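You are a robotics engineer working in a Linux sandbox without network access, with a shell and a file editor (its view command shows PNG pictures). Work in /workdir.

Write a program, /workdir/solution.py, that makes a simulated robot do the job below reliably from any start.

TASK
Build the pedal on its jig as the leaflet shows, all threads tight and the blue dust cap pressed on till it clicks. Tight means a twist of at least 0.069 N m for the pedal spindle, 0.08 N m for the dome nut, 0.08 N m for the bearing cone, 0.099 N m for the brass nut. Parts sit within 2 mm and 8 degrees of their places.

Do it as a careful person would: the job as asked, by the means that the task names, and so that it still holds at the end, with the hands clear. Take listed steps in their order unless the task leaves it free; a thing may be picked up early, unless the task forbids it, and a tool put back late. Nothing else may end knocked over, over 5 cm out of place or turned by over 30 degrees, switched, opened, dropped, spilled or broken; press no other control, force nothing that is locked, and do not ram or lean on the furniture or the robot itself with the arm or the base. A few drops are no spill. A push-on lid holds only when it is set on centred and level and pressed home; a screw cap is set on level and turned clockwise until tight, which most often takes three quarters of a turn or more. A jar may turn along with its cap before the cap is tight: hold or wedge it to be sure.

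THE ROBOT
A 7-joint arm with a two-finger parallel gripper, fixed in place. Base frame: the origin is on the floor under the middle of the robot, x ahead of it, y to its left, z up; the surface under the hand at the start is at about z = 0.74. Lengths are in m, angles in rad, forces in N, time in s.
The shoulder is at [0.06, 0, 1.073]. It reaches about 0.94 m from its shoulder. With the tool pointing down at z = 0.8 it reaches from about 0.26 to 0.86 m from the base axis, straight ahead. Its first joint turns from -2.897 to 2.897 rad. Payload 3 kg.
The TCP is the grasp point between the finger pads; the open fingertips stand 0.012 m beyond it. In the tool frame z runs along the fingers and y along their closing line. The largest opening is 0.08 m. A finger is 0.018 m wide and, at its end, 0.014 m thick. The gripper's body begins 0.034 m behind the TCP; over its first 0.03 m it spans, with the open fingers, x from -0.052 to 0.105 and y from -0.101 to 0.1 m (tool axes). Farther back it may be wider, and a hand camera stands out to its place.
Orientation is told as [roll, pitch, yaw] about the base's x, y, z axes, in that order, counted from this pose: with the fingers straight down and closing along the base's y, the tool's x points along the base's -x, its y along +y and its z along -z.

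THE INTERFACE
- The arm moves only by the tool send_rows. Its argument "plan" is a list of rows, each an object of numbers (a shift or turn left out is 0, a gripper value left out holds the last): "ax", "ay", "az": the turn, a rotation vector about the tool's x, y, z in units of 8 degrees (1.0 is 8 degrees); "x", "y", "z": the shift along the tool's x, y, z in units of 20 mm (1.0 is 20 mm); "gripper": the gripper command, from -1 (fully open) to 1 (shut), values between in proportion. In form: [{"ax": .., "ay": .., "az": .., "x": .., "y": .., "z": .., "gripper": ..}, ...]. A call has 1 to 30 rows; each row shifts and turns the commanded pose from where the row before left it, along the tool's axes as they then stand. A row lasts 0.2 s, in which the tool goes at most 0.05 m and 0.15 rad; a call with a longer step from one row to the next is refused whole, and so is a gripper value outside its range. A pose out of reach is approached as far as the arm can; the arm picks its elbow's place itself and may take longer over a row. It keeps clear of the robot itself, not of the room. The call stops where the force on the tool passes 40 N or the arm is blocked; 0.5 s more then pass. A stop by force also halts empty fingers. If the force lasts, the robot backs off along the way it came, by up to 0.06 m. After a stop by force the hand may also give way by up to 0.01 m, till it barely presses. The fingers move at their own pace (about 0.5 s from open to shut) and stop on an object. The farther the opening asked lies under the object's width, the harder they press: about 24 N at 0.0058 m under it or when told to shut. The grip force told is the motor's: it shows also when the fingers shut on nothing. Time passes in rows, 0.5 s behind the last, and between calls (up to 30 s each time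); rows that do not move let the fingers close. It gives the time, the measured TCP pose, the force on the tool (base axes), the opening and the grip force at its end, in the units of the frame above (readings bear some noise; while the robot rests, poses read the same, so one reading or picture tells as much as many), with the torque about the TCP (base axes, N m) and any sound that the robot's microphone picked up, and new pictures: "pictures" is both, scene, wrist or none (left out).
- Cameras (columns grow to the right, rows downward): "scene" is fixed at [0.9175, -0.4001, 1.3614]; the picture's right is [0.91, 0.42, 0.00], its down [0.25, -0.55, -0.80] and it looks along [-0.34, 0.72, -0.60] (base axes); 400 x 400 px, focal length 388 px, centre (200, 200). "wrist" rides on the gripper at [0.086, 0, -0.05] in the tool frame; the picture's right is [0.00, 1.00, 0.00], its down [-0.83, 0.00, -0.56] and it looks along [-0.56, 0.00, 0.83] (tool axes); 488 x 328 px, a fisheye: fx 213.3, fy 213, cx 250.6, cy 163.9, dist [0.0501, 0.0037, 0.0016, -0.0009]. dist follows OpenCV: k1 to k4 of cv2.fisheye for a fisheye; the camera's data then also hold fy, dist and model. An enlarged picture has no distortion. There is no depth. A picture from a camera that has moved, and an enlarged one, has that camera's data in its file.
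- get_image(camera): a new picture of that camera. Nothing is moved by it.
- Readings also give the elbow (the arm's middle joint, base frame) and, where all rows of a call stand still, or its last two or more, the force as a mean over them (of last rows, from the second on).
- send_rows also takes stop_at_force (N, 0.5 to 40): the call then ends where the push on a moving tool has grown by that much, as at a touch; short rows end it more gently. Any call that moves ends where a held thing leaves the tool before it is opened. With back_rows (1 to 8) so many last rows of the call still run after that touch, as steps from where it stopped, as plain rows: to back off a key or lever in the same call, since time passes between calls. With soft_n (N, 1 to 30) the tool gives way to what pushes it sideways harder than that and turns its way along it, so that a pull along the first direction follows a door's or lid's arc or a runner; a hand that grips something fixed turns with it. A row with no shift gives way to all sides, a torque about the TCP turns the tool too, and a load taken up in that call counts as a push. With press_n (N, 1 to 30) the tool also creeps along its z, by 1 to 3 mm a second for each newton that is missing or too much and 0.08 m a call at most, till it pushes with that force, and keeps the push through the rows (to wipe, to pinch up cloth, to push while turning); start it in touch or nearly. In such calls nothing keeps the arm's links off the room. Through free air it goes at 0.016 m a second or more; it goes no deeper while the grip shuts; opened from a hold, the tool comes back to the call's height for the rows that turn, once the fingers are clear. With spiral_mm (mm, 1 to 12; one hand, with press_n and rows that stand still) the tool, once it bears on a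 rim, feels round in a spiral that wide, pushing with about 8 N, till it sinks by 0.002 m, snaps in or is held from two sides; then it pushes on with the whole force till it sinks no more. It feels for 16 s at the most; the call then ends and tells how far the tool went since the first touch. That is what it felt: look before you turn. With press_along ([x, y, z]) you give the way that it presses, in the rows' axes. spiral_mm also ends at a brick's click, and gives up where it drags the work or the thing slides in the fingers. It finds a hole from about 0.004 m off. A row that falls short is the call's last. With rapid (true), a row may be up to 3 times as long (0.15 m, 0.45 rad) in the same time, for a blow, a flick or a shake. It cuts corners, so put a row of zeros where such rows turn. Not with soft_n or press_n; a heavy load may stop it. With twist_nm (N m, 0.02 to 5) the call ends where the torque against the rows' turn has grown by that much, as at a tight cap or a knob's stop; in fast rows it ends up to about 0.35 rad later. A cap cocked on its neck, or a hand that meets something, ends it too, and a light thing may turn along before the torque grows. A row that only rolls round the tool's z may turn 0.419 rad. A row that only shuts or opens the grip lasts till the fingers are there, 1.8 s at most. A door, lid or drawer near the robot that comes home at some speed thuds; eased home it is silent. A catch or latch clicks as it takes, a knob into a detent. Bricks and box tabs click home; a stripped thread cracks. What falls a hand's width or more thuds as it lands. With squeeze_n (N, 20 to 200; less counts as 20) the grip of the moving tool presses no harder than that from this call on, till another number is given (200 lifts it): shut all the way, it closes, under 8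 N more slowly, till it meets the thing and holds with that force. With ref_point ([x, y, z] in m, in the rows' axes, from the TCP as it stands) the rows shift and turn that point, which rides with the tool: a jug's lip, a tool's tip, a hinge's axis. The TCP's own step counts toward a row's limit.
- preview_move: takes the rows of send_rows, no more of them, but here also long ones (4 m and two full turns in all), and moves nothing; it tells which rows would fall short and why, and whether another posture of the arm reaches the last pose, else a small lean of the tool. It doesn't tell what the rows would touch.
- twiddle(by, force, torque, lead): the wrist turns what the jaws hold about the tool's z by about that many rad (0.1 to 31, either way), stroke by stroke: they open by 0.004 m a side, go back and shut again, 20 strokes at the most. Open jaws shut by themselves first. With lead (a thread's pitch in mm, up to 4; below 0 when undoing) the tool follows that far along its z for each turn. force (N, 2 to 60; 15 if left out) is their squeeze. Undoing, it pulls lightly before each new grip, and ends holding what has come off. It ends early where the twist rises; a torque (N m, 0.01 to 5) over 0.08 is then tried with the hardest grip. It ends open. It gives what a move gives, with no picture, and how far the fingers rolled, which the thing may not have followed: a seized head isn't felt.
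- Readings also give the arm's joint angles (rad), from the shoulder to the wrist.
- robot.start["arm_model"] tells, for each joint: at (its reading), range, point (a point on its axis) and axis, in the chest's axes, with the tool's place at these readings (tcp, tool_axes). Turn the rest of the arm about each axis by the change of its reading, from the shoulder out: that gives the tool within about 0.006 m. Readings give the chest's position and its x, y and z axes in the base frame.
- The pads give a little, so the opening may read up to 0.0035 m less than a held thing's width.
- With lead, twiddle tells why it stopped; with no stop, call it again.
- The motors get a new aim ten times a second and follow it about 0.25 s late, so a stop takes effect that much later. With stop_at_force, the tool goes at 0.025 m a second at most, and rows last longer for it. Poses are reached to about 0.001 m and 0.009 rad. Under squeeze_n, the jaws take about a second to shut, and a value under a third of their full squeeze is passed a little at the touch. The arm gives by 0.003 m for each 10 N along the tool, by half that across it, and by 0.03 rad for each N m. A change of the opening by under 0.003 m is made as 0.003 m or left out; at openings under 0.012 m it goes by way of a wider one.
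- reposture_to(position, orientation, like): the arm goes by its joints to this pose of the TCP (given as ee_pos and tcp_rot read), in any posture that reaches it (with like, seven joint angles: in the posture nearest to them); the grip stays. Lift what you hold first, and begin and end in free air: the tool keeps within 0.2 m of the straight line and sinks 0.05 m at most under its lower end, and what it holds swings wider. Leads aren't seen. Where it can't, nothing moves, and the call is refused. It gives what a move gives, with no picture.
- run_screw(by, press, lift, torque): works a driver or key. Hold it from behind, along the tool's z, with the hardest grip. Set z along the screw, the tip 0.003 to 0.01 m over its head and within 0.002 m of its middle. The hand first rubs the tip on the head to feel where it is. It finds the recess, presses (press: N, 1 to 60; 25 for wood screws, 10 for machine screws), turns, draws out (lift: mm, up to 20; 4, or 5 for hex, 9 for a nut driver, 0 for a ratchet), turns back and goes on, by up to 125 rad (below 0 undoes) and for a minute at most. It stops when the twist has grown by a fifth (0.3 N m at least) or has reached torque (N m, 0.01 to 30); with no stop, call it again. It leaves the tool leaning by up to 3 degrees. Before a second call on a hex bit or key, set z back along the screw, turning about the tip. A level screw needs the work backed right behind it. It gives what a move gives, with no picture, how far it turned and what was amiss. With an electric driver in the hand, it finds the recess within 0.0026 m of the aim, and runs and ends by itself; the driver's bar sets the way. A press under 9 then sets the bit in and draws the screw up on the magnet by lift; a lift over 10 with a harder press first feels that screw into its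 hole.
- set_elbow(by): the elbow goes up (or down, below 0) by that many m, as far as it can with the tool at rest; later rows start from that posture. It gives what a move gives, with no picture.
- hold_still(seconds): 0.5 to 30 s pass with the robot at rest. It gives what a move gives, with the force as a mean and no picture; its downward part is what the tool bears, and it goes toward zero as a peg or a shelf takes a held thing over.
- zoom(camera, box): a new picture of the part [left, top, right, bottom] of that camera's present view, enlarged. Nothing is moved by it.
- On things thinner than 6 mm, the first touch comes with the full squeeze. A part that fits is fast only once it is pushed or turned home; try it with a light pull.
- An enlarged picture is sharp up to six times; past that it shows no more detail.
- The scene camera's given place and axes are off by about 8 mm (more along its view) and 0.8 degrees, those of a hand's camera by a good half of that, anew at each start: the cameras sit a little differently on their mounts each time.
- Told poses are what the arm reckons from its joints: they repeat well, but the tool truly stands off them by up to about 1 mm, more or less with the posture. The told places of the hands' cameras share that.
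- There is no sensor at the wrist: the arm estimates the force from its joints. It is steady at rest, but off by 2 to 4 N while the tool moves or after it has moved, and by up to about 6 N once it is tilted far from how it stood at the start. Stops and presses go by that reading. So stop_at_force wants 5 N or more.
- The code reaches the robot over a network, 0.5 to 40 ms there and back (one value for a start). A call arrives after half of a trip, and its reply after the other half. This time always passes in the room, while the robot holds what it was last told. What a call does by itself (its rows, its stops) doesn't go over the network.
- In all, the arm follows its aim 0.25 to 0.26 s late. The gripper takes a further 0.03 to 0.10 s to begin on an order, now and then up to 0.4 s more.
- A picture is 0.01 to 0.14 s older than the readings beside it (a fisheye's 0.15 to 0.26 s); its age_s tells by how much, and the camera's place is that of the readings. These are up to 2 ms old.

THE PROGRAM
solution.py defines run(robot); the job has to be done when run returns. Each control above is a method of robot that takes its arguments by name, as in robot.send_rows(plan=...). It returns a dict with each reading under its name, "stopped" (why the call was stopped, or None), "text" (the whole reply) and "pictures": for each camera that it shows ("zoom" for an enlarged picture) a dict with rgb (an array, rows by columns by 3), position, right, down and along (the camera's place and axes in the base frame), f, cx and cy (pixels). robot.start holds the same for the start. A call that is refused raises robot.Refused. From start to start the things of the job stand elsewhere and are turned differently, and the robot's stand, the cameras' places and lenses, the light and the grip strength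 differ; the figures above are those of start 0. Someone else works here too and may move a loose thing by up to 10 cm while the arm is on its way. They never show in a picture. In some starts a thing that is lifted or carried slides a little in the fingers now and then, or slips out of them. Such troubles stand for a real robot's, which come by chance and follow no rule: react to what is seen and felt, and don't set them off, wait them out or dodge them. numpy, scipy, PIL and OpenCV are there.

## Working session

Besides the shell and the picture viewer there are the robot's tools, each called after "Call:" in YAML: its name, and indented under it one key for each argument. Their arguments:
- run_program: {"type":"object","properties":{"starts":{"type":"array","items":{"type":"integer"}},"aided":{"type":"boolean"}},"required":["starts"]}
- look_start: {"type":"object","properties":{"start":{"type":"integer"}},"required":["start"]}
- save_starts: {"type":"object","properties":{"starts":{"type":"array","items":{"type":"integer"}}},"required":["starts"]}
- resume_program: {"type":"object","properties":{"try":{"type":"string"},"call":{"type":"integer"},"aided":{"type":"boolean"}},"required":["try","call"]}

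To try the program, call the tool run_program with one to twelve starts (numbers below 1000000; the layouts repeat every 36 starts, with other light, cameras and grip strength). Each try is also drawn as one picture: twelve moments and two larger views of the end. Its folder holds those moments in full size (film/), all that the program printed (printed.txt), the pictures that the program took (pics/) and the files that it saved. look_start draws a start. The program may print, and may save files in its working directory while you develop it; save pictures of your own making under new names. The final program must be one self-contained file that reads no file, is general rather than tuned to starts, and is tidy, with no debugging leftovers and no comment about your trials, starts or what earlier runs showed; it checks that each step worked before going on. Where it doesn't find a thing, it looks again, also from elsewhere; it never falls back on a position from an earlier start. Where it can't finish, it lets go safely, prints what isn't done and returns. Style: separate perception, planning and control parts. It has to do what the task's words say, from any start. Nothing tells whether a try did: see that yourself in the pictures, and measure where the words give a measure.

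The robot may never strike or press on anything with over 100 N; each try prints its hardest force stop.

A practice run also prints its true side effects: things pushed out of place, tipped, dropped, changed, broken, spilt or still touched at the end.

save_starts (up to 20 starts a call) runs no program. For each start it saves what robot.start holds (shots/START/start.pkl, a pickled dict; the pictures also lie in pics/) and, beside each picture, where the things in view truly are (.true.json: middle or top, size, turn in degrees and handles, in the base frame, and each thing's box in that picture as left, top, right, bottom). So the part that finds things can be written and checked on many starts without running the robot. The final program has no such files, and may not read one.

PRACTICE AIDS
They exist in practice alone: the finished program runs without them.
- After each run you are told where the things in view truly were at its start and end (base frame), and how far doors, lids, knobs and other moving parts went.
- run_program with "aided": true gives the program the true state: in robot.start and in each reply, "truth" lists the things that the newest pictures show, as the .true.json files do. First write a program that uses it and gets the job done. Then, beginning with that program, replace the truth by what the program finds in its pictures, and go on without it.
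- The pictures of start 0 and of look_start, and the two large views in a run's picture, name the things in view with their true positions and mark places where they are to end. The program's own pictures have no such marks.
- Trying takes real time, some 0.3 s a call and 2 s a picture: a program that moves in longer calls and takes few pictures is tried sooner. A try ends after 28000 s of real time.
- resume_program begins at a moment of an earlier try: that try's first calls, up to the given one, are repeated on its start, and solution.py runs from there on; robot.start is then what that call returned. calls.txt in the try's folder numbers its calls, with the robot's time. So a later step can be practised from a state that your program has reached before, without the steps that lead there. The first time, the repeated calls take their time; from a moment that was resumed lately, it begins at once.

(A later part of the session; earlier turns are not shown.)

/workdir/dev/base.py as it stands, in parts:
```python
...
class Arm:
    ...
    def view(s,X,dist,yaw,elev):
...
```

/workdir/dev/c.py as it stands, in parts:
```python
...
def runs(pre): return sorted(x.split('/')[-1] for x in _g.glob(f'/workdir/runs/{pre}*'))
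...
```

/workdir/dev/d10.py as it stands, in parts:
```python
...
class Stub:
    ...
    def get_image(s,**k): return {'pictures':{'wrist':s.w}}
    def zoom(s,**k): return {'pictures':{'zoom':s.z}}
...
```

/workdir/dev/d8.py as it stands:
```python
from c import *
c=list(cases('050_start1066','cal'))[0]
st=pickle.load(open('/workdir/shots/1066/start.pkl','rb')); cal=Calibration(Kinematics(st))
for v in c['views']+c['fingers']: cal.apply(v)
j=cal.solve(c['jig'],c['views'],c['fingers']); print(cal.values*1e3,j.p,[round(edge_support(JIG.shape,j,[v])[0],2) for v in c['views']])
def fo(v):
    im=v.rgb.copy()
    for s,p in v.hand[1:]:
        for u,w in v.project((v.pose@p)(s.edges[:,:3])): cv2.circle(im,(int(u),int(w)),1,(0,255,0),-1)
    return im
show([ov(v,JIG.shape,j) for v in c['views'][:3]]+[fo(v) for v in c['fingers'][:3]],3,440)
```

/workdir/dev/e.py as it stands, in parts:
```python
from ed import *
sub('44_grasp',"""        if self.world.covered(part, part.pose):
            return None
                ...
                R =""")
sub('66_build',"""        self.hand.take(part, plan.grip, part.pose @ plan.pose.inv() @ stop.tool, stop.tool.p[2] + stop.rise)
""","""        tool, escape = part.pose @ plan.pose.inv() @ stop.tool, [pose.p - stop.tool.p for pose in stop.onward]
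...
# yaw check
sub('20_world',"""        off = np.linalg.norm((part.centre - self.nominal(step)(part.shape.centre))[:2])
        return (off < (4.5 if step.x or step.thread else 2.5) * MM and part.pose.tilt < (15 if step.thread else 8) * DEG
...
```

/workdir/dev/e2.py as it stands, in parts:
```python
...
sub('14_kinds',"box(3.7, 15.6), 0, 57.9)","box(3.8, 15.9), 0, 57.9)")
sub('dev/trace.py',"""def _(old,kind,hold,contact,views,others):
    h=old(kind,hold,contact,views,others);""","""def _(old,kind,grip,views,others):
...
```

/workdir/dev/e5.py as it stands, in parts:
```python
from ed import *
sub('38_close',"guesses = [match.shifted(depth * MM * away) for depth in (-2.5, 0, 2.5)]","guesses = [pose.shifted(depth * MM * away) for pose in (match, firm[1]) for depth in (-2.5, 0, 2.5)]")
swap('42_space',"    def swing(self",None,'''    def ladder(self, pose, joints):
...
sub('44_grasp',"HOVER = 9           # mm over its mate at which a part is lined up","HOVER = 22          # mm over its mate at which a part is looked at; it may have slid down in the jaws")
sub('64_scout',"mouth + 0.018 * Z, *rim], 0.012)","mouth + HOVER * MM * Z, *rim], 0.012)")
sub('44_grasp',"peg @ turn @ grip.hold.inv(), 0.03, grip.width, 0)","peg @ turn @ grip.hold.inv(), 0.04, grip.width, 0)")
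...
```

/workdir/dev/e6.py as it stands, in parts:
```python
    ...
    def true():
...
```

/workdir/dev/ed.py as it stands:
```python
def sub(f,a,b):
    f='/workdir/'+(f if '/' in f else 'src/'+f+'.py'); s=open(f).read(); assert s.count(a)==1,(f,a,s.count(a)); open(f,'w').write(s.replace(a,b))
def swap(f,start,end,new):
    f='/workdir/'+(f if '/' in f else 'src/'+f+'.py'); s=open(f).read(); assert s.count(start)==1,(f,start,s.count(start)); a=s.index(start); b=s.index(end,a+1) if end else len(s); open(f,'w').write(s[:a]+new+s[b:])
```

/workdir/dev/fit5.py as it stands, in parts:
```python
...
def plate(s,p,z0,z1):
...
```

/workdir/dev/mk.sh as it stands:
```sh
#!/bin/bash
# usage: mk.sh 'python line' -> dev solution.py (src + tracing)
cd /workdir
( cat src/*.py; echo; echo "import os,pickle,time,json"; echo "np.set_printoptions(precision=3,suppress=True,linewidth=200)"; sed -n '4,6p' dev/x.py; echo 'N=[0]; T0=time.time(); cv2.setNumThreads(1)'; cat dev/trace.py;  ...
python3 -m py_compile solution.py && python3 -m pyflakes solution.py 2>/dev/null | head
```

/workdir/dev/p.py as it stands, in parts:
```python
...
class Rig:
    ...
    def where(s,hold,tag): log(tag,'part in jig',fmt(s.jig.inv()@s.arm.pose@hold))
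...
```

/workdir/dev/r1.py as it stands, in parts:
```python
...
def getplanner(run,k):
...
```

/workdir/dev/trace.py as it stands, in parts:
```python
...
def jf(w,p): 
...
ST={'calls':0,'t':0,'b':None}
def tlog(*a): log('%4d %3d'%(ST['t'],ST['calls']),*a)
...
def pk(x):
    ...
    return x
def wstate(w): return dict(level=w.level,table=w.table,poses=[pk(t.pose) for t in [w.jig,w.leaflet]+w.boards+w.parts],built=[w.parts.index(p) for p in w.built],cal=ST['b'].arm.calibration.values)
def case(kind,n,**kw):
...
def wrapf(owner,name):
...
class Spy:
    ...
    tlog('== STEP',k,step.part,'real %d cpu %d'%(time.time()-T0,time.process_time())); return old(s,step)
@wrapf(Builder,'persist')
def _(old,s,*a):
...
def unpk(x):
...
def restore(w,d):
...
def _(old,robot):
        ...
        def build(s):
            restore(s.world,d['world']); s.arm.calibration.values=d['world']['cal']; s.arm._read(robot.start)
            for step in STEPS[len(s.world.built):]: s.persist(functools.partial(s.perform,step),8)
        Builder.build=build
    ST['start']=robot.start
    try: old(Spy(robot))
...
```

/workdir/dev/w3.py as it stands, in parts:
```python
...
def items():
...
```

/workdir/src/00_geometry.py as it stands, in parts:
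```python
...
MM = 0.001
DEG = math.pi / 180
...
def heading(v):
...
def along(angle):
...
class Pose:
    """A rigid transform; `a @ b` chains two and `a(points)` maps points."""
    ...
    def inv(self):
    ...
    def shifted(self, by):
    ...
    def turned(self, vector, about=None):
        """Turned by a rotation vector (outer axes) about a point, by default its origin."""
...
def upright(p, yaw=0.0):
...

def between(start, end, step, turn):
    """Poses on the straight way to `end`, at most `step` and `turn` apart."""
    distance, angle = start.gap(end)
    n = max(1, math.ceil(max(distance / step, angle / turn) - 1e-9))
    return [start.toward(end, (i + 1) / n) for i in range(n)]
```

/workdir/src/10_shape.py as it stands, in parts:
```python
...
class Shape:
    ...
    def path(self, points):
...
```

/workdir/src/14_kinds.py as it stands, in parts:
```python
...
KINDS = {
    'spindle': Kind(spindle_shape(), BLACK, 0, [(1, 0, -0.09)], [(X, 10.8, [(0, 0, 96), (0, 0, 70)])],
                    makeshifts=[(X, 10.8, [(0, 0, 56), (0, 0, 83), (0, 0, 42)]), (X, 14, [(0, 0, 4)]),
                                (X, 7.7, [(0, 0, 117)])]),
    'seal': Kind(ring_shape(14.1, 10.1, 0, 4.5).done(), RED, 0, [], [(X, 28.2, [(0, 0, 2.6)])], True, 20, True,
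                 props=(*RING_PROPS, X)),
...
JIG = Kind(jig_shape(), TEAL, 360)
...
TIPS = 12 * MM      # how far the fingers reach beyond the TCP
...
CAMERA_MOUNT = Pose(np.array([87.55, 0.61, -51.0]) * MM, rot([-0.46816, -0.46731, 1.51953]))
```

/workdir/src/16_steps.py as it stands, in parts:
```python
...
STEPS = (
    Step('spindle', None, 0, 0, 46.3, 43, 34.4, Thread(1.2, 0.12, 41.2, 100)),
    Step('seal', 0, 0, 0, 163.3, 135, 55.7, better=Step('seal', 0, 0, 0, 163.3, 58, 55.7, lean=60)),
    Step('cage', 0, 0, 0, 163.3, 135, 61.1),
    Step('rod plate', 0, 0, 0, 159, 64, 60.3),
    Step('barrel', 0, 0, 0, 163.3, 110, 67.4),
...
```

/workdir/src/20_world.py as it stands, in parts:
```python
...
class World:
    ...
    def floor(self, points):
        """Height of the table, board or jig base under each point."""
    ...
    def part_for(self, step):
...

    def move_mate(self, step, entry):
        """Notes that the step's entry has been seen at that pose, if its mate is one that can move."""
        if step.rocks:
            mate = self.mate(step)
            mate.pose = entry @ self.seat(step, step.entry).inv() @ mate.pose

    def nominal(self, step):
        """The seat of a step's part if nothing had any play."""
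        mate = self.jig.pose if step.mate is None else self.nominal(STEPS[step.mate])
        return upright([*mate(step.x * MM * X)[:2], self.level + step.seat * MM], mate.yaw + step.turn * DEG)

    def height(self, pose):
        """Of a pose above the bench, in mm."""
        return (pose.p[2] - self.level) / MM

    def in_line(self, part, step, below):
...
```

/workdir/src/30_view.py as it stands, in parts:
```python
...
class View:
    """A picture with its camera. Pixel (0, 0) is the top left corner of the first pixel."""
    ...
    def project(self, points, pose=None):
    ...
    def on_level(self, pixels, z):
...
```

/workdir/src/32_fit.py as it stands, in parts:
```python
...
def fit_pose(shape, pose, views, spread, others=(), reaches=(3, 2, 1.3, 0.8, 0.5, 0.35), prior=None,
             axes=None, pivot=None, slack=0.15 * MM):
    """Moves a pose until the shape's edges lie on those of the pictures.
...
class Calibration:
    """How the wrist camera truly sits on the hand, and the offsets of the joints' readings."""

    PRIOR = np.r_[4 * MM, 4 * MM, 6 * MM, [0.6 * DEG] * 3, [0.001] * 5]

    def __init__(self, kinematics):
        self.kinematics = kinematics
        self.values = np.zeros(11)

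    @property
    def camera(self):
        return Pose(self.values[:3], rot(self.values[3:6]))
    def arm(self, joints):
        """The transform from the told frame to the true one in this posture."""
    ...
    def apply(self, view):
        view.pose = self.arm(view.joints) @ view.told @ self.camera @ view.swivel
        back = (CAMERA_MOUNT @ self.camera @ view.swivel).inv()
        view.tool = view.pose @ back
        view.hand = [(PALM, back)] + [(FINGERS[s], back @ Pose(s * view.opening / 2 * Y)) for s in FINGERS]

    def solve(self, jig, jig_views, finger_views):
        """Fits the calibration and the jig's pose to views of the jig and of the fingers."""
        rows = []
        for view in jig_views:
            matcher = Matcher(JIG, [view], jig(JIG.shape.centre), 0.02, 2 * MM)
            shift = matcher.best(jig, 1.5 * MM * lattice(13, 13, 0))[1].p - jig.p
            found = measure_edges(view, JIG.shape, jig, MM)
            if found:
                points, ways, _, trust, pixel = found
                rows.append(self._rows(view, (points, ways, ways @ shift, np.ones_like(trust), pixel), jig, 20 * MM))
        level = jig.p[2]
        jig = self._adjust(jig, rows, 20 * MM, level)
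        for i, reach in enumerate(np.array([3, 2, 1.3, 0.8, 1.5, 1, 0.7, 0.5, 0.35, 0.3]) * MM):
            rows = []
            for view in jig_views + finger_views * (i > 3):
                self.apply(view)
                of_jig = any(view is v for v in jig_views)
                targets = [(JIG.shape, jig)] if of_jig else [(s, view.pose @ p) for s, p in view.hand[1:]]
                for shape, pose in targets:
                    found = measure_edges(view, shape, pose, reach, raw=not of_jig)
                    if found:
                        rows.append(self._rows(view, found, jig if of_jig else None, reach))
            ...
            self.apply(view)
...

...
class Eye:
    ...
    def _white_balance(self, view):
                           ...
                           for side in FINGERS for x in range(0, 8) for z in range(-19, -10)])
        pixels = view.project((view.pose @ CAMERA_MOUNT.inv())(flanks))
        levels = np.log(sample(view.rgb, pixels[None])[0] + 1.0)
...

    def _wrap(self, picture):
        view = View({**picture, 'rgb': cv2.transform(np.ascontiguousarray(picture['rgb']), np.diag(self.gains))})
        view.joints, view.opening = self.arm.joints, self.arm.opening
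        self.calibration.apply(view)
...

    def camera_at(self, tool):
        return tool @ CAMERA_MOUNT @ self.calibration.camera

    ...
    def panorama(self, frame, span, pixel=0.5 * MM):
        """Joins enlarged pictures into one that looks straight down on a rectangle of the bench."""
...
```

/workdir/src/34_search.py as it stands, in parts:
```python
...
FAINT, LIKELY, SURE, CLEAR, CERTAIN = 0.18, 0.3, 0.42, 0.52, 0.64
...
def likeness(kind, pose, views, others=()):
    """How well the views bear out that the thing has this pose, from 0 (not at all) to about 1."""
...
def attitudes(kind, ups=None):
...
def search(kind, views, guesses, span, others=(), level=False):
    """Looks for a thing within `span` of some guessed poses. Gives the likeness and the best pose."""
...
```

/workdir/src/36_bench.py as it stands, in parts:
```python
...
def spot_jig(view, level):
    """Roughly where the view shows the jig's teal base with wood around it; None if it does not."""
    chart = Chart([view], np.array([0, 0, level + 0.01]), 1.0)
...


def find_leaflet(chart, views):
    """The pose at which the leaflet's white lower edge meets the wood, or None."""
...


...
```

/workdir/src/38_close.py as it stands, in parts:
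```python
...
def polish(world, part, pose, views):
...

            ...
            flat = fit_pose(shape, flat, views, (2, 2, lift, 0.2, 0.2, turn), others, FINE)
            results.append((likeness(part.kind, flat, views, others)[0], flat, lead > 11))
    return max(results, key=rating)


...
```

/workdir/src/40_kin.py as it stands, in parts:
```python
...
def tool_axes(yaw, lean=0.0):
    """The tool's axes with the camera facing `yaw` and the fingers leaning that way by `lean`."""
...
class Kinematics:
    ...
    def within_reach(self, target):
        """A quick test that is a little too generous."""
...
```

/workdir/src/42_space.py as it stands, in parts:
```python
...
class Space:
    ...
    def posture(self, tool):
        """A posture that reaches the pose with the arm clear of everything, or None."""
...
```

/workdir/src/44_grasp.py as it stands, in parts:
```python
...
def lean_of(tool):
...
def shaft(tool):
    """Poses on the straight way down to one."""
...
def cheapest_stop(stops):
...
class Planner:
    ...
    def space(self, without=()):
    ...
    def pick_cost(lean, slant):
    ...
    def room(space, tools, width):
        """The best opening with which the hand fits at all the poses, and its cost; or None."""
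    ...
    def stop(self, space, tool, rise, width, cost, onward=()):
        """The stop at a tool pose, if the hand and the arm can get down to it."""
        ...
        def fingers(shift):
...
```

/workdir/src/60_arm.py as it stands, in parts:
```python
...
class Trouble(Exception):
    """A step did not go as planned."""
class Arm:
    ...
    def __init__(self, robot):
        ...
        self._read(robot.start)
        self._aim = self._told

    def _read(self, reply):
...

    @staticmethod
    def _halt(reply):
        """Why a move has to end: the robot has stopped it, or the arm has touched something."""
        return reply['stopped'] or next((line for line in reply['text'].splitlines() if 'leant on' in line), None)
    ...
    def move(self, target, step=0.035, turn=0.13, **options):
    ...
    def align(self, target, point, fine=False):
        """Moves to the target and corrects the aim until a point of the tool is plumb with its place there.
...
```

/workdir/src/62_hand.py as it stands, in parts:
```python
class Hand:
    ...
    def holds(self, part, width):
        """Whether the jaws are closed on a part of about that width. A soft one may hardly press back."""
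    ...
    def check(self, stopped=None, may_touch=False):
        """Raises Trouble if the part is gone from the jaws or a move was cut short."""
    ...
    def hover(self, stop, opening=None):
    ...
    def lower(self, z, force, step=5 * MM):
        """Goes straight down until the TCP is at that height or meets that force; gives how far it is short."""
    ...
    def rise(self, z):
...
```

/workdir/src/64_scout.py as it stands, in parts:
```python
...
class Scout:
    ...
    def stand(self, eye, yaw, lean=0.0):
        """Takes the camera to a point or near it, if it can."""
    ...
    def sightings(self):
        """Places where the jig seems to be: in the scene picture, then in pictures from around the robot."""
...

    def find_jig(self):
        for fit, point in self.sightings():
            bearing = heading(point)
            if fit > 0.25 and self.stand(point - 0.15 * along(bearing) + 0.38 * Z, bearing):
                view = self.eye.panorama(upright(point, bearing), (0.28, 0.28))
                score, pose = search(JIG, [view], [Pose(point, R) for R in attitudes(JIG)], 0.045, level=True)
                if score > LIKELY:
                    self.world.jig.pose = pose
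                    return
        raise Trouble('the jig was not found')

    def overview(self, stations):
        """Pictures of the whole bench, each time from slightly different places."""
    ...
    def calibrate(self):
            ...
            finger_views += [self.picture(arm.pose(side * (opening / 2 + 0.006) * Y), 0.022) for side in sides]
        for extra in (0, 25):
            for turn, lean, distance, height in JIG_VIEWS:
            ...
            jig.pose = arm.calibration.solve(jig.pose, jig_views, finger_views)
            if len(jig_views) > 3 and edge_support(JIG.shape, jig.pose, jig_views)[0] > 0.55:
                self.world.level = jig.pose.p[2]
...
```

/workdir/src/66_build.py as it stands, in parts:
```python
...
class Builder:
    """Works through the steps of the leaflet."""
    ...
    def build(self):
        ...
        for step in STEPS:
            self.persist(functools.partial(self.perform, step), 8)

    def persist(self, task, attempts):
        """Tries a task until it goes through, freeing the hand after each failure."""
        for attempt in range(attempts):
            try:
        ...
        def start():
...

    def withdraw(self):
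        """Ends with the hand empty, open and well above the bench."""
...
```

```bash
cd /workdir/dev; sed -i 's/self\._told/self.told/g' ../src/60_arm.py; python3 - <<'EOF'
from ed import *
sub('32_fit',"PRIOR = np.r_[4 * MM, 4 * MM, 6 * MM,","PRIOR = np.r_[5 * MM, 5 * MM, 9 * MM,")
sub('32_fit',"""        self.values = np.zeros(11)
""","""        self.values = np.zeros(11)
        self.mount = CAMERA_MOUNT   # where the robot reckons the camera to sit
""")
sub('32_fit',"back = (CAMERA_MOUNT @ self.camera","back = (self.mount @ self.camera")
sub('32_fit','''of the jig and of the fingers."""
        rows = []
''','''of the jig and of the fingers."""
        self.mount = mean_pose([view.told.inv() @ view.told_tool for view in jig_views + finger_views[:1]]).inv()
        rows = []
''')
sub('32_fit',"view.project((view.pose @ CAMERA_MOUNT.inv())(flanks))","view.project(self.arm.told(flanks))")
sub('32_fit',"view.joints, view.opening = self.arm.joints, self.arm.opening","view.told_tool, view.joints, view.opening = self.arm.told, self.arm.joints, self.arm.opening")
sub('32_fit',"return tool @ CAMERA_MOUNT @ self.calibration.camera","return tool @ self.calibration.mount @ self.calibration.camera")
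sub('00_geometry',"""def between(start""","""def mean_pose(poses):
    turn = Rotation.from_matrix([pose.R for pose in poses]).mean()
    return Pose(np.mean([pose.p for pose in poses], 0), turn.as_matrix())


def between(start""")
sub('36_bench','''    """Roughly where the view shows the jig's teal base with wood around it; None if it does not."""''','''    """How well the view shows the jig's teal base with wood around it, and roughly where."""''')
sub('36_bench',"""def find_leaflet(""",'''def match_jig(view, point):
    """The likeness and pose of the jig near a point of the table, in a view whose own height is uncertain."""
    pose = search(JIG, [view], [Pose(point, R) for R in attitudes(JIG)], 0.045, level=True)[1]
    fits = [fit_pose(JIG.shape, pose.turned(turn * Z), [view], (4, 4, 8, 0.5, 0.5, 5)) for turn in (0, math.pi)]
    score, pose = max(((likeness(JIG, fit, [view])[0], fit) for fit in fits), key=rating)
    return score, upright(view.on_level(view.project(pose.p), point[2]), pose.yaw)


def find_leaflet(''')
swap('64_scout',"    def find_jig(self):","    def overview(",'''    def find_jig(self):
        self.world.jig.pose = None
        for fit, point in self.sightings():
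            bearing = heading(point)
            if fit > 0.25 and self.stand(point - 0.15 * along(bearing) + 0.38 * Z, bearing):
                score, pose = match_jig(self.eye.panorama(upright(point, bearing), (0.28, 0.28)), point)
                if score > LIKELY:
                    self.world.jig.pose = pose
                    return
        raise Trouble('the jig was not found')

''')
sub('64_scout',"        for extra in (0, 25):","        for extra, enough in ((0, CERTAIN), (25, CLEAR)):")
sub('64_scout',"jig_views)[0] > 0.55:","jig_views)[0] > enough:")
sub('38_close',"""            results.append((likeness(part.kind, flat, views, others)[0], flat, lead > 11))
""","""            sunk = np.clip(world.floor(flat(shape.centre)) - flat(shape.hull)[:, 2].min(), 0, 3 * MM)
            results.append((likeness(part.kind, flat, views, others)[0], flat.shifted(sunk * Z), lead > 11))
""")
swap('20_world',"    def move_mate(","    def nominal(",'''    def move_mate(self, step, entry):
        """Notes that the step's entry has been seen at that pose, if its mate is one that can move."""
        if step.rocks:
            mate = self.mate(step)
            mate.pose = entry @ self.seat(step, step.entry).inv() @ mate.pose
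            if step.thread:
                self.move_body(mate.pose @ self.nominal(STEPS[step.mate]).inv())

    def move_body(self, change):
        """Notes that the whole body of the pedal stands off its nominal place by that transform."""
        for part, step in zip(self.built, STEPS):
            if part.kind.period:
                part.pose = change @ self.nominal(step)

''')
sub('44_grasp',"""    @staticmethod
    @functools.cache
    def landing(""",'''    def squaring(self, space, step):
        """The stop at which the jaws can shut on the outer half of a block, under the cup plate."""
        seat = self.world.nominal(step)
        pads = Pose(np.array([11, 0, 56]) * MM)
        tools = [seat @ pads.turned(lean * DEG * Y) @ Pose(R=tool_axes(yaw)) @ Pose(-5 * MM * Z)
                 for yaw in (0, math.pi) for lean in (0, 10, 20)]
        return cheapest_stop([self.stop(space, tool, 0.04, 0.033, self.pick_cost(lean_of(tool), 0)) for tool in tools])

    @staticmethod
    @functools.cache
    def landing(''')
sub('dev/trace.py',"cal=ST['b'].arm.calibration.values)","cal=ST['b'].arm.calibration.values,mount=pk(ST['b'].arm.calibration.mount))")
sub('dev/trace.py',"s.arm.calibration.values=d['world']['cal'];","s.arm.calibration.values=d['world']['cal']; s.arm.calibration.mount=unpk(d['world'].get('mount',CAMERA_MOUNT));")
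EOF
cat r1.py; cat > d11.py <<'EOF'
from r1 import *
import os
for run in [r for p in ('038','039','041','044','049') for r in runs(p) if os.path.exists(f'/workdir/runs/{r}/s16.pkl')]:
    pl=getplanner(run,16); pl=pl[0] if isinstance(pl,tuple) else pl; w=pl.world; o=''
    for cap in (0,1):
        if cap: p=w.part_for(STEPS[16]); p.pose=w.seat(STEPS[16]); w.built.append(p)
        for k in (5,6):
            s=pl.squaring(pl.space(),STEPS[k]); o+=' | '+('NONE' if s is None else 'c%.1f l%d o%d'%(s.cost,round(lean_of(s.tool)/DEG),s.opening*1e3))
    print(run,o)
EOF
OMP_NUM_THREADS=1 python3 d11.py
```

```text
from c import *
import sys,os
def getplanner(run,k):
    d=pickle.load(open(f'/workdir/runs/{run}/s{k}.pkl','rb')); w=restore(World(),d['world'])
    st=pickle.load(open('/workdir/shots/0/start.pkl','rb')); st=dict(st); st['arm_model']=d['start']['arm_model']
    return w,Planner(w,Kinematics(st))
def desc(w,p):
    if p is None: return 'NONE'
    g=p.grip; f=lambda t:'f%d l%d'%(wrap(facing(t)-w.jig.pose.yaw)/DEG,np.sign(-t.R[2,0])*round(lean_of(t)/DEG))
    return 'c%.1f (g%.1f p%.1f s%.1f) w%.0f pad%s pick %s o%.0f > %s z%.1f t%.0f o%.0f'%(p.cost,g.cost,p.pick.cost,p.place.cost,g.width*1e3,np.round(g.hold(g.contact)[::2]*1e3,1),f(p.pick.tool),p.pick.opening*1e3,f(p.place.tool),w.height(p.place.tool@g.hold),(p.place.tool@g.hold).tilt/DEG,p.place.opening*1e3)
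if __name__=='__main__':
  for run,k in (('033_start88',0),('033_start88',11),('033_start112',11),('033_start115',11),('033_start112',10),('033_start115',10)):
    if not os.path.exists(f'/workdir/runs/{run}/s{k}.pkl'): continue
    w,pl=getplanner(run,k)
    for p in w.loose():
        if p.name=='dome nut' and p.pose is not None and p.pose.tilt>1:
            t=time.time(); print(run,k,jf(w,p.pose),desc(w,pl.transfer(p)),'%.1fs'%(time.time()-t))Traceback (most recent call last):
  File "/workdir/dev/d11.py", line 4, in <module>
    pl=getplanner(run,16); pl=pl[0] if isinstance(pl,tuple) else pl; w=pl.world; o=''
                                                                       ^^^^^^^^
AttributeError: 'World' object has no attribute 'world'
```

```bash
cd /workdir/dev; sed -i 's/pl=pl\[0\] if/pl=pl[1] if/' d11.py; OMP_NUM_THREADS=1 python3 d11.py | sed 's/_start/ /' | awk '{k=$0; sub(/^[0-9]+ [0-9]+/,"",k); gsub(/c[0-9.]+/,"",k); n[k]++; e[k]=$0} END{for(k in n) print n[k], e[k]}'; sed -i 's/^c=list/import sys\nN_=sys.argv[1]\nc=list/; s/050_start1066/050_start'"'"'+N_+'"'"'/; s/shots\/1066/shots\/'"'"'+N_+'"'"'/; s/^for v in c\[.views.\]+c\[.fingers.\]: cal.apply(v)/for v in c["views"]+c["fingers"]: cal.apply(v); v.told_tool=cal.kinematics.chain(v.joints)[2]/' d8.py; python3 d8.py 1066; python3 d8.py 1057
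```

```text
38 049 34  | c0.1 l0 o43 | c0.1 l0 o43 | c0.4 l10 o43 | c0.3 l10 o43
8 049 312  | c0.1 l0 o43 | NONE | c0.4 l10 o43 | NONE
[ -1.51   -0.996 -13.747   5.287   1.514  -1.224  -0.049   0.885  -0.389   0.883  -0.043] [0.612 0.314 0.74 ] [np.float64(0.88), np.float64(0.83), np.float64(0.87), np.float64(0.86), np.float64(0.82), np.float64(0.79)]
[-1.218 10.002  7.378 -4.232 -7.755 -0.942  0.908  0.353  1.03   0.444 -0.183] [0.576 0.42  0.74 ] [np.float64(0.87), np.float64(0.75), np.float64(0.68), np.float64(0.89), np.float64(0.75), np.float64(0.43)]
```

```bash
cd /workdir/dev; cat > d5.py <<'EOF'
from r1 import *
w,pl=getplanner('049_start312',16)
for p in w.built[3:12]: print(p.name,jf(w,p.pose))
w.move_body(w.built[9].pose@w.nominal(STEPS[9]).inv()); sp=pl.space()
seat=w.nominal(STEPS[6]); pads=Pose(np.array([11,0,56])*MM)
for yaw in (0,math.pi):
    t=seat@pads@Pose(R=tool_axes(yaw))@Pose(-5*MM*Z); print(jf(w,t),pl.kinematics.within_reach(t),pl.room(sp,shaft(t),0.033),sp.posture(t),pl.squaring(sp,STEPS[6]) is not None)
EOF
python3 d5.py
```

```text
rod plate (-0.2 -0.0 60.3 y0.4 t0.0)
barrel (-0.3 0.3 67.4 y0.0 t0.1)
block (29.0 -0.1 67.3 y-0.6 t0.9)
block (-30.7 -0.4 67.2 y179.7 t0.1)
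reflector (45.7 -0.4 77.0 y-0.3 t2.1)
reflector (-46.0 -0.1 77.0 y-179.8 t2.3)
cup plate (-0.2 1.0 137.0 y-3.5 t0.1)
dome nut (30.1 -0.6 139.5 y-22.9 t0.1)
dome nut (-30.4 2.1 139.3 y16.6 t0.3)
(-41.0 0.1 128.2 y0.0 t180.0) True None [ 0.598  0.624  0.     1.709 -0.     0.808 -1.759] False
(-41.0 0.1 128.2 y-180.0 t180.0) True None [ 0.598  0.624 -0.     1.71  -0.     0.808  1.383] False
```

```bash
cd /workdir/dev; python3 - <<'EOF'
from ed import *
sub('44_grasp',"self.stop(space, tool, 0.04, 0.033,","self.stop(space, tool, 0.04, 0.04,")
sub('66_build',"""            self.persist(functools.partial(self.perform, step), 8)
""","""            self.persist(functools.partial(self.perform, step), 8)
        for step in STEPS:
            if step.part == 'block':
                self.persist(functools.partial(self.square, step), 3)
""")
sub('66_build',"""    def withdraw(self):""",'''    def square(self, step):
        """Pinches a block lightly across its treads, since it has play on its rod and turning the nuts shakes it."""
        arm, hand = self.arm, self.hand
        stop = self.planner.squaring(self.planner.space(), step)
        if stop is None:
            raise Trouble(f'there is no room to set the {step.part} square')
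        hand.hover(stop, stop.opening)
        hand.check(arm.align(stop.tool.shifted(stop.rise * Z), TIPS * Z))
        if hand.lower(stop.tool.p[2], 10) < 1.5 * MM:
            arm.grip(0, squeeze_n=20)
        width = arm.opening
        arm.grip(stop.opening)
        hand.rise(stop.tool.p[2] + stop.rise)
        if width > KINDS[step.part].pinches[0][1] * MM + 0.6 * MM:
            raise Trouble(f'the {step.part} could not be set square')

    def withdraw(self):''')
sub('dev/trace.py',"s.persist(functools.partial(s.perform,step),8)\n","s.persist(functools.partial(s.perform,step),8)\n            for k in (5,6): s.persist(functools.partial(s.square,STEPS[k]),3)\n")
sub('dev/trace.py',"@wrapf(Builder,'persist')","""@wrapf(Builder,'square')
def _(old,s,step):
    g=s.arm.grip
    def grip(*a,**k): g(*a,**k); tlog(' square o%.1f'%(s.arm.opening*1e3),ST['F'],jf(s.world,s.arm.pose))
    s.arm.grip=grip
    try: old(s,step)
    finally: del s.arm.grip
@wrapf(Builder,'persist')""")
EOF
OMP_NUM_THREADS=1 python3 d11.py | grep -c NONE; tail -3 ../runs/049_start34/calls.txt
cat > t31.txt <<'EOF'
def run(robot):
    d=pickle.load(open('/workdir/runs/049_start34/s16.pkl','rb'))
    for k,v in d['start'].items(): robot.start[k]=v
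    s=Builder(Spy(robot)); w=s.world; restore(w,d['world']); s.arm.calibration.values=d['world']['cal']; s.arm._read(robot.start)
    p=w.part_for(STEPS[16]); p.pose=w.seat(STEPS[16]); w.built.append(p)
    for k in (5,6): s.persist(functools.partial(s.square,STEPS[k]),3)
    s.withdraw(); robot.get_image(camera='wrist')
EOF
./mk.sh "$(cat t31.txt)"
```

```text
0
979 1811.2 s zoom
980 1812.6 s send_rows
981 1814.5 s send_rows
```

Call:
resume_program:
  try: "049_start34"
  call: 981

```text
start 34: the program crashed; ended at 1852 s after 25 calls; force stops 0; side effects: none; picture: runs/051_start34/film.png
truly, at the start (base frame, m): red seal ring middle [0.324, 0.366, 0.766], turned -48.0 degrees; ball cage middle [0.364, 0.321, 0.764], turned -48.0 degrees; ball cage middle [0.405, 0.277, 0.764], turned -48.0 degrees; rod plate middle [0.379, 0.493, 0.783], turned 24.0 degrees; pedal barrel middle [0.521, 0.41, 0.785], turned -48.0 degrees; rubber block middle [0.821, 0.315, 0.754], turned 17.0 degrees; amber reflector middle [0.705, 0.221, 0.779], turned -45.0 degrees; rubber block middle [0.892, 0.347, 0.775], turned 60.0 degrees; amber reflector middle [0.746, 0.18, 0.779], turned -45.0 degrees; cup plate middle [0.403, 0.356, 0.767], turned -48.0 degrees; pedal spindle middle [0.464, 0.473, 0.816], turned -48.0 degrees; bearing cone middle [0.663, 0.179, 0.766], turned -45.0 degrees; blue dust cap middle [0.675, 0.098, 0.764], turned -110.0 degrees; steel parts board middle [0.434, 0.385, 0.754], turned -48.0 degrees; rubber parts board middle [0.732, 0.166, 0.753], turned -45.0 degrees
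truly, at the end (base frame, m): rod plate middle [0.612, 0.315, 0.843], turned -45.0 degrees; pedal barrel middle [0.612, 0.315, 0.842], turned -4.0 degrees; rubber block middle [0.635, 0.292, 0.842], turned -45.0 degrees; amber reflector middle [0.643, 0.285, 0.846], turned -45.0 degrees; rubber block middle [0.589, 0.339, 0.842], turned 135.0 degrees; amber reflector middle [0.582, 0.346, 0.846], turned -45.0 degrees; cup plate middle [0.612, 0.315, 0.88], turned -46.0 degrees; dome nut middle [0.633, 0.294, 0.886], turned 0.0 degrees; blue dust cap middle [0.612, 0.315, 0.894], turned -62.0 degrees; rubber parts board middle [0.732, 0.166, 0.753], turned -45.0 degrees; steel parts board middle [0.434, 0.385, 0.754], turned -48.0 degrees; pedal leaflet middle [0.732, 0.557, 0.873], turned -40.0 degrees
Traceback (most recent call last):
  File "solution.py", line 3419, in run
    for k in (5,6): s.persist(functools.partial(s.square,STEPS[k]),3)
                    ~~~~~~~~~^^^^^^^^^^^^^^^^^^^^^^^^^^^^^^^^^^^^^^^^
  File "solution.py", line 3261, in <lambda>
    new=lambda *a,**k:f(old,*a,**k)
                      ~^^^^^^^^^^^^
  File "solution.py", line 3368, in _
    try: return old(s,*a)
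                ~~~^^^^^^
  File "solution.py", line 2924, in persist
    return task()
  File "solution.py", line 3261, in <lambda>
    new=lambda *a,**k:f(old,*a,**k)
                      ~^^^^^^^^^^^^
  File "solution.py", line 3364, in _
    try: old(s,step)
         ~~~^^^^^^^^
  File "solution.py", line 3206, in square
    raise Trouble(f'the {step.part} could not be set square')
<run_path>.Trouble: the block could not be set square
```

```bash
cd /workdir; cat runs/051_start34/log.txt | cut -c1-200; cat runs/051_start34/calls.txt | tail -26 | tr '\n' ';'
```

```text
1820   3  align 2 [ 0.1 -0.3 -0.8] 0.4deg
1825   5  square o26.1 [0.8, 0.1, 1.1] (41.5 0.0 128.8 y0.1 t169.9)
1826   6  square o50.2 [1.0, 0.0, 1.0] (41.5 0.0 128.8 y0.1 t169.9)
1827   7 TROUBLE the block could not be set square o50.2 F0.1
1833  13  align 4 [ 0.6 -0.  -0.3] 0.2deg
1837  15  square o26.1 [0.1, 0.3, -0.1] (42.4 -0.5 128.0 y-0.0 t169.9)
1838  16  square o50.2 [0.3, 0.2, -0.1] (42.5 -0.4 128.0 y-0.0 t169.9)
1840  17 TROUBLE the block could not be set square o50.2 F0.0
1844  21  align 2 [-0.1 -0.4 -0.9] 0.1deg
1849  23  square o26.1 [-1.2, 0.3, -0.5] (42.1 0.1 128.5 y-0.0 t169.9)
1850  24  square o49.9 [-0.8, 0.4, -0.6] (42.1 0.1 128.6 y-0.0 t169.9)
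1851  25 TROUBLE the block could not be set square o49.9 F0.0
981 1814.5 s send_rows;982 1818.8 s send_rows;983 1819.5 s send_rows;984 1820.5 s hold_still;985 1823.2 s send_rows;986 1825.2 s send_rows;987 1826.1 s send_rows;988 1827.6 s send_rows;989 1828.3 s send_rows;990 1829.9 s send_rows;991 1830.6 s send_rows;992 1831.6 s hold_still;993 1832.3 s send_rows;994 1833.3 s hold_still;995 1836.0 s send_rows;996 1837.8 s send_rows;997 1838.7 s send_rows;998 1840.4 s send_rows;999 1841.3 s send_rows;1000 1842.9 s send_rows;1001 1843.6 s send_rows;1002 1844.6 s hold_still;1003 1847.3 s send_rows;1004 1849.1 s send_rows;1005 1850.0 s send_rows;1006 1851.5 s send_rows;
```

```bash
cd /workdir; ls -la --time-style=full-iso runs/051_start34 | head -12; ls runs | tail -3; ps aux --sort=-%cpu | head -4 | cut -c1-150; python3 - <<'EOF'
import json
d=json.load(open('/workdir/shots/0/pics/000_scene.true.json')); print(list(d)); print(d['things'][0])
EOF
```

```text
total 1436
drwxr-xr-x   3 agent agent    4096 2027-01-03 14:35:43.952363346 +0000 .
drwxr-xr-x 173 agent agent    4096 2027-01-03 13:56:23.328469359 +0000 ..
-rw-r--r--   1 agent agent   21691 1970-01-01 00:00:00.000000000 +0000 calls.txt
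drwxr-xr-x   2 agent agent    4096 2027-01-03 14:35:43.936363347 +0000 film
-rw-r--r--   1 agent agent 1241482 1970-01-01 00:00:00.000000000 +0000 film.png
-rw-r--r--   1 agent agent     732 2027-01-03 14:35:08.532364937 +0000 log.txt
-rw-r--r--   1 agent agent    1057 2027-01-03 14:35:08.544364936 +0000 printed.txt
-rw-r--r--   1 agent agent  178225 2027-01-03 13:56:23.337114068 +0000 solution.py
050_start1057
050_start1066
051_start34
USER       PID %CPU %MEM    VSZ   RSS TTY      STAT START   TIME COMMAND
root         1  0.5  0.3  67640 14400 ?        S<Ll 05:30   4:59 /process_api --firecracker-init --addr 0.0.0.0:2024 --max-ws-buffer-size 32768 --bloc
root        15  0.0  0.0      0     0 ?        I    05:30   0:04 [rcu_preempt]
['time_s', 'things']
{'name': 'red seal ring', 'centre': [0.394, 0.386, 0.766], 'size': [0.028, 0.028, 0.005], 'yaw': -51.0, 'tilt': 0, 'foot_top_z': [0.764, 0.769], 'box': [148, 172, 158, 179]}
```

```bash
cd /workdir/dev; python3 - <<'EOF'
from ed import *
sub('66_build',"""        arm, hand = self.arm, self.hand
        stop = self.planner.squaring(self.planner.space(), step)
        if stop is None:
            raise Trouble(f'there is no room to set the {step.part} square')
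""","""        arm, hand, part = self.arm, self.hand, self.world.built[STEPS.index(step)]
        stop = self.planner.squaring(self.planner.space(), step)
        if stop is None:
            raise Trouble(f'there is no room to set the {part.name} square')
""")
sub('66_build',"""        width = arm.opening
""","""        pinched = hand.holds(part, part.kind.pinches[0][1] * MM)
""")
sub('66_build',"""        if width > KINDS[step.part].pinches[0][1] * MM + 0.6 * MM:
            raise Trouble(f'the {step.part} could not be set square')""","""        if not pinched:
            raise Trouble(f'the {part.name} could not be set square')""")
sub('dev/trace.py',"""    s.arm.grip=grip
    try: old(s,step)
    finally: del s.arm.grip
""","""    s.arm.grip=grip
    def truth():
        if 'truth' not in ST['start']: return
        v=View(ST['start']['pictures']['scene']); out={}
        for z,h in ((0.05,9),(0.1,35)):
            c=v.project(s.world.jig.pose([0,0,z])); t=s.arm.robot.zoom(camera='scene',box=[float(x) for x in (*(c-h),*(c+h))])['truth']
            t=t['things'] if isinstance(t,dict) and 'things' in t else t
            for x in t: out[(x['name'],tuple(x['centre']))]=x['yaw']
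        tlog('TRUTH','; '.join('%s %s'%(k[0],y) for k,y in sorted(out.items()) if any(n in k[0] for n in('spindle','plate','block','nut','cone'))))
    def safe():
        try: truth()
        except Exception as e: tlog('TRUTH failed',repr(e)[:200])
    if step is STEPS[5]: safe()
    try: old(s,step)
    finally: del s.arm.grip
    if step is STEPS[6]: safe()
""")
EOF
./mk.sh ''; awk 'length>120' ../src/*.py
```

```text
(no output)
```

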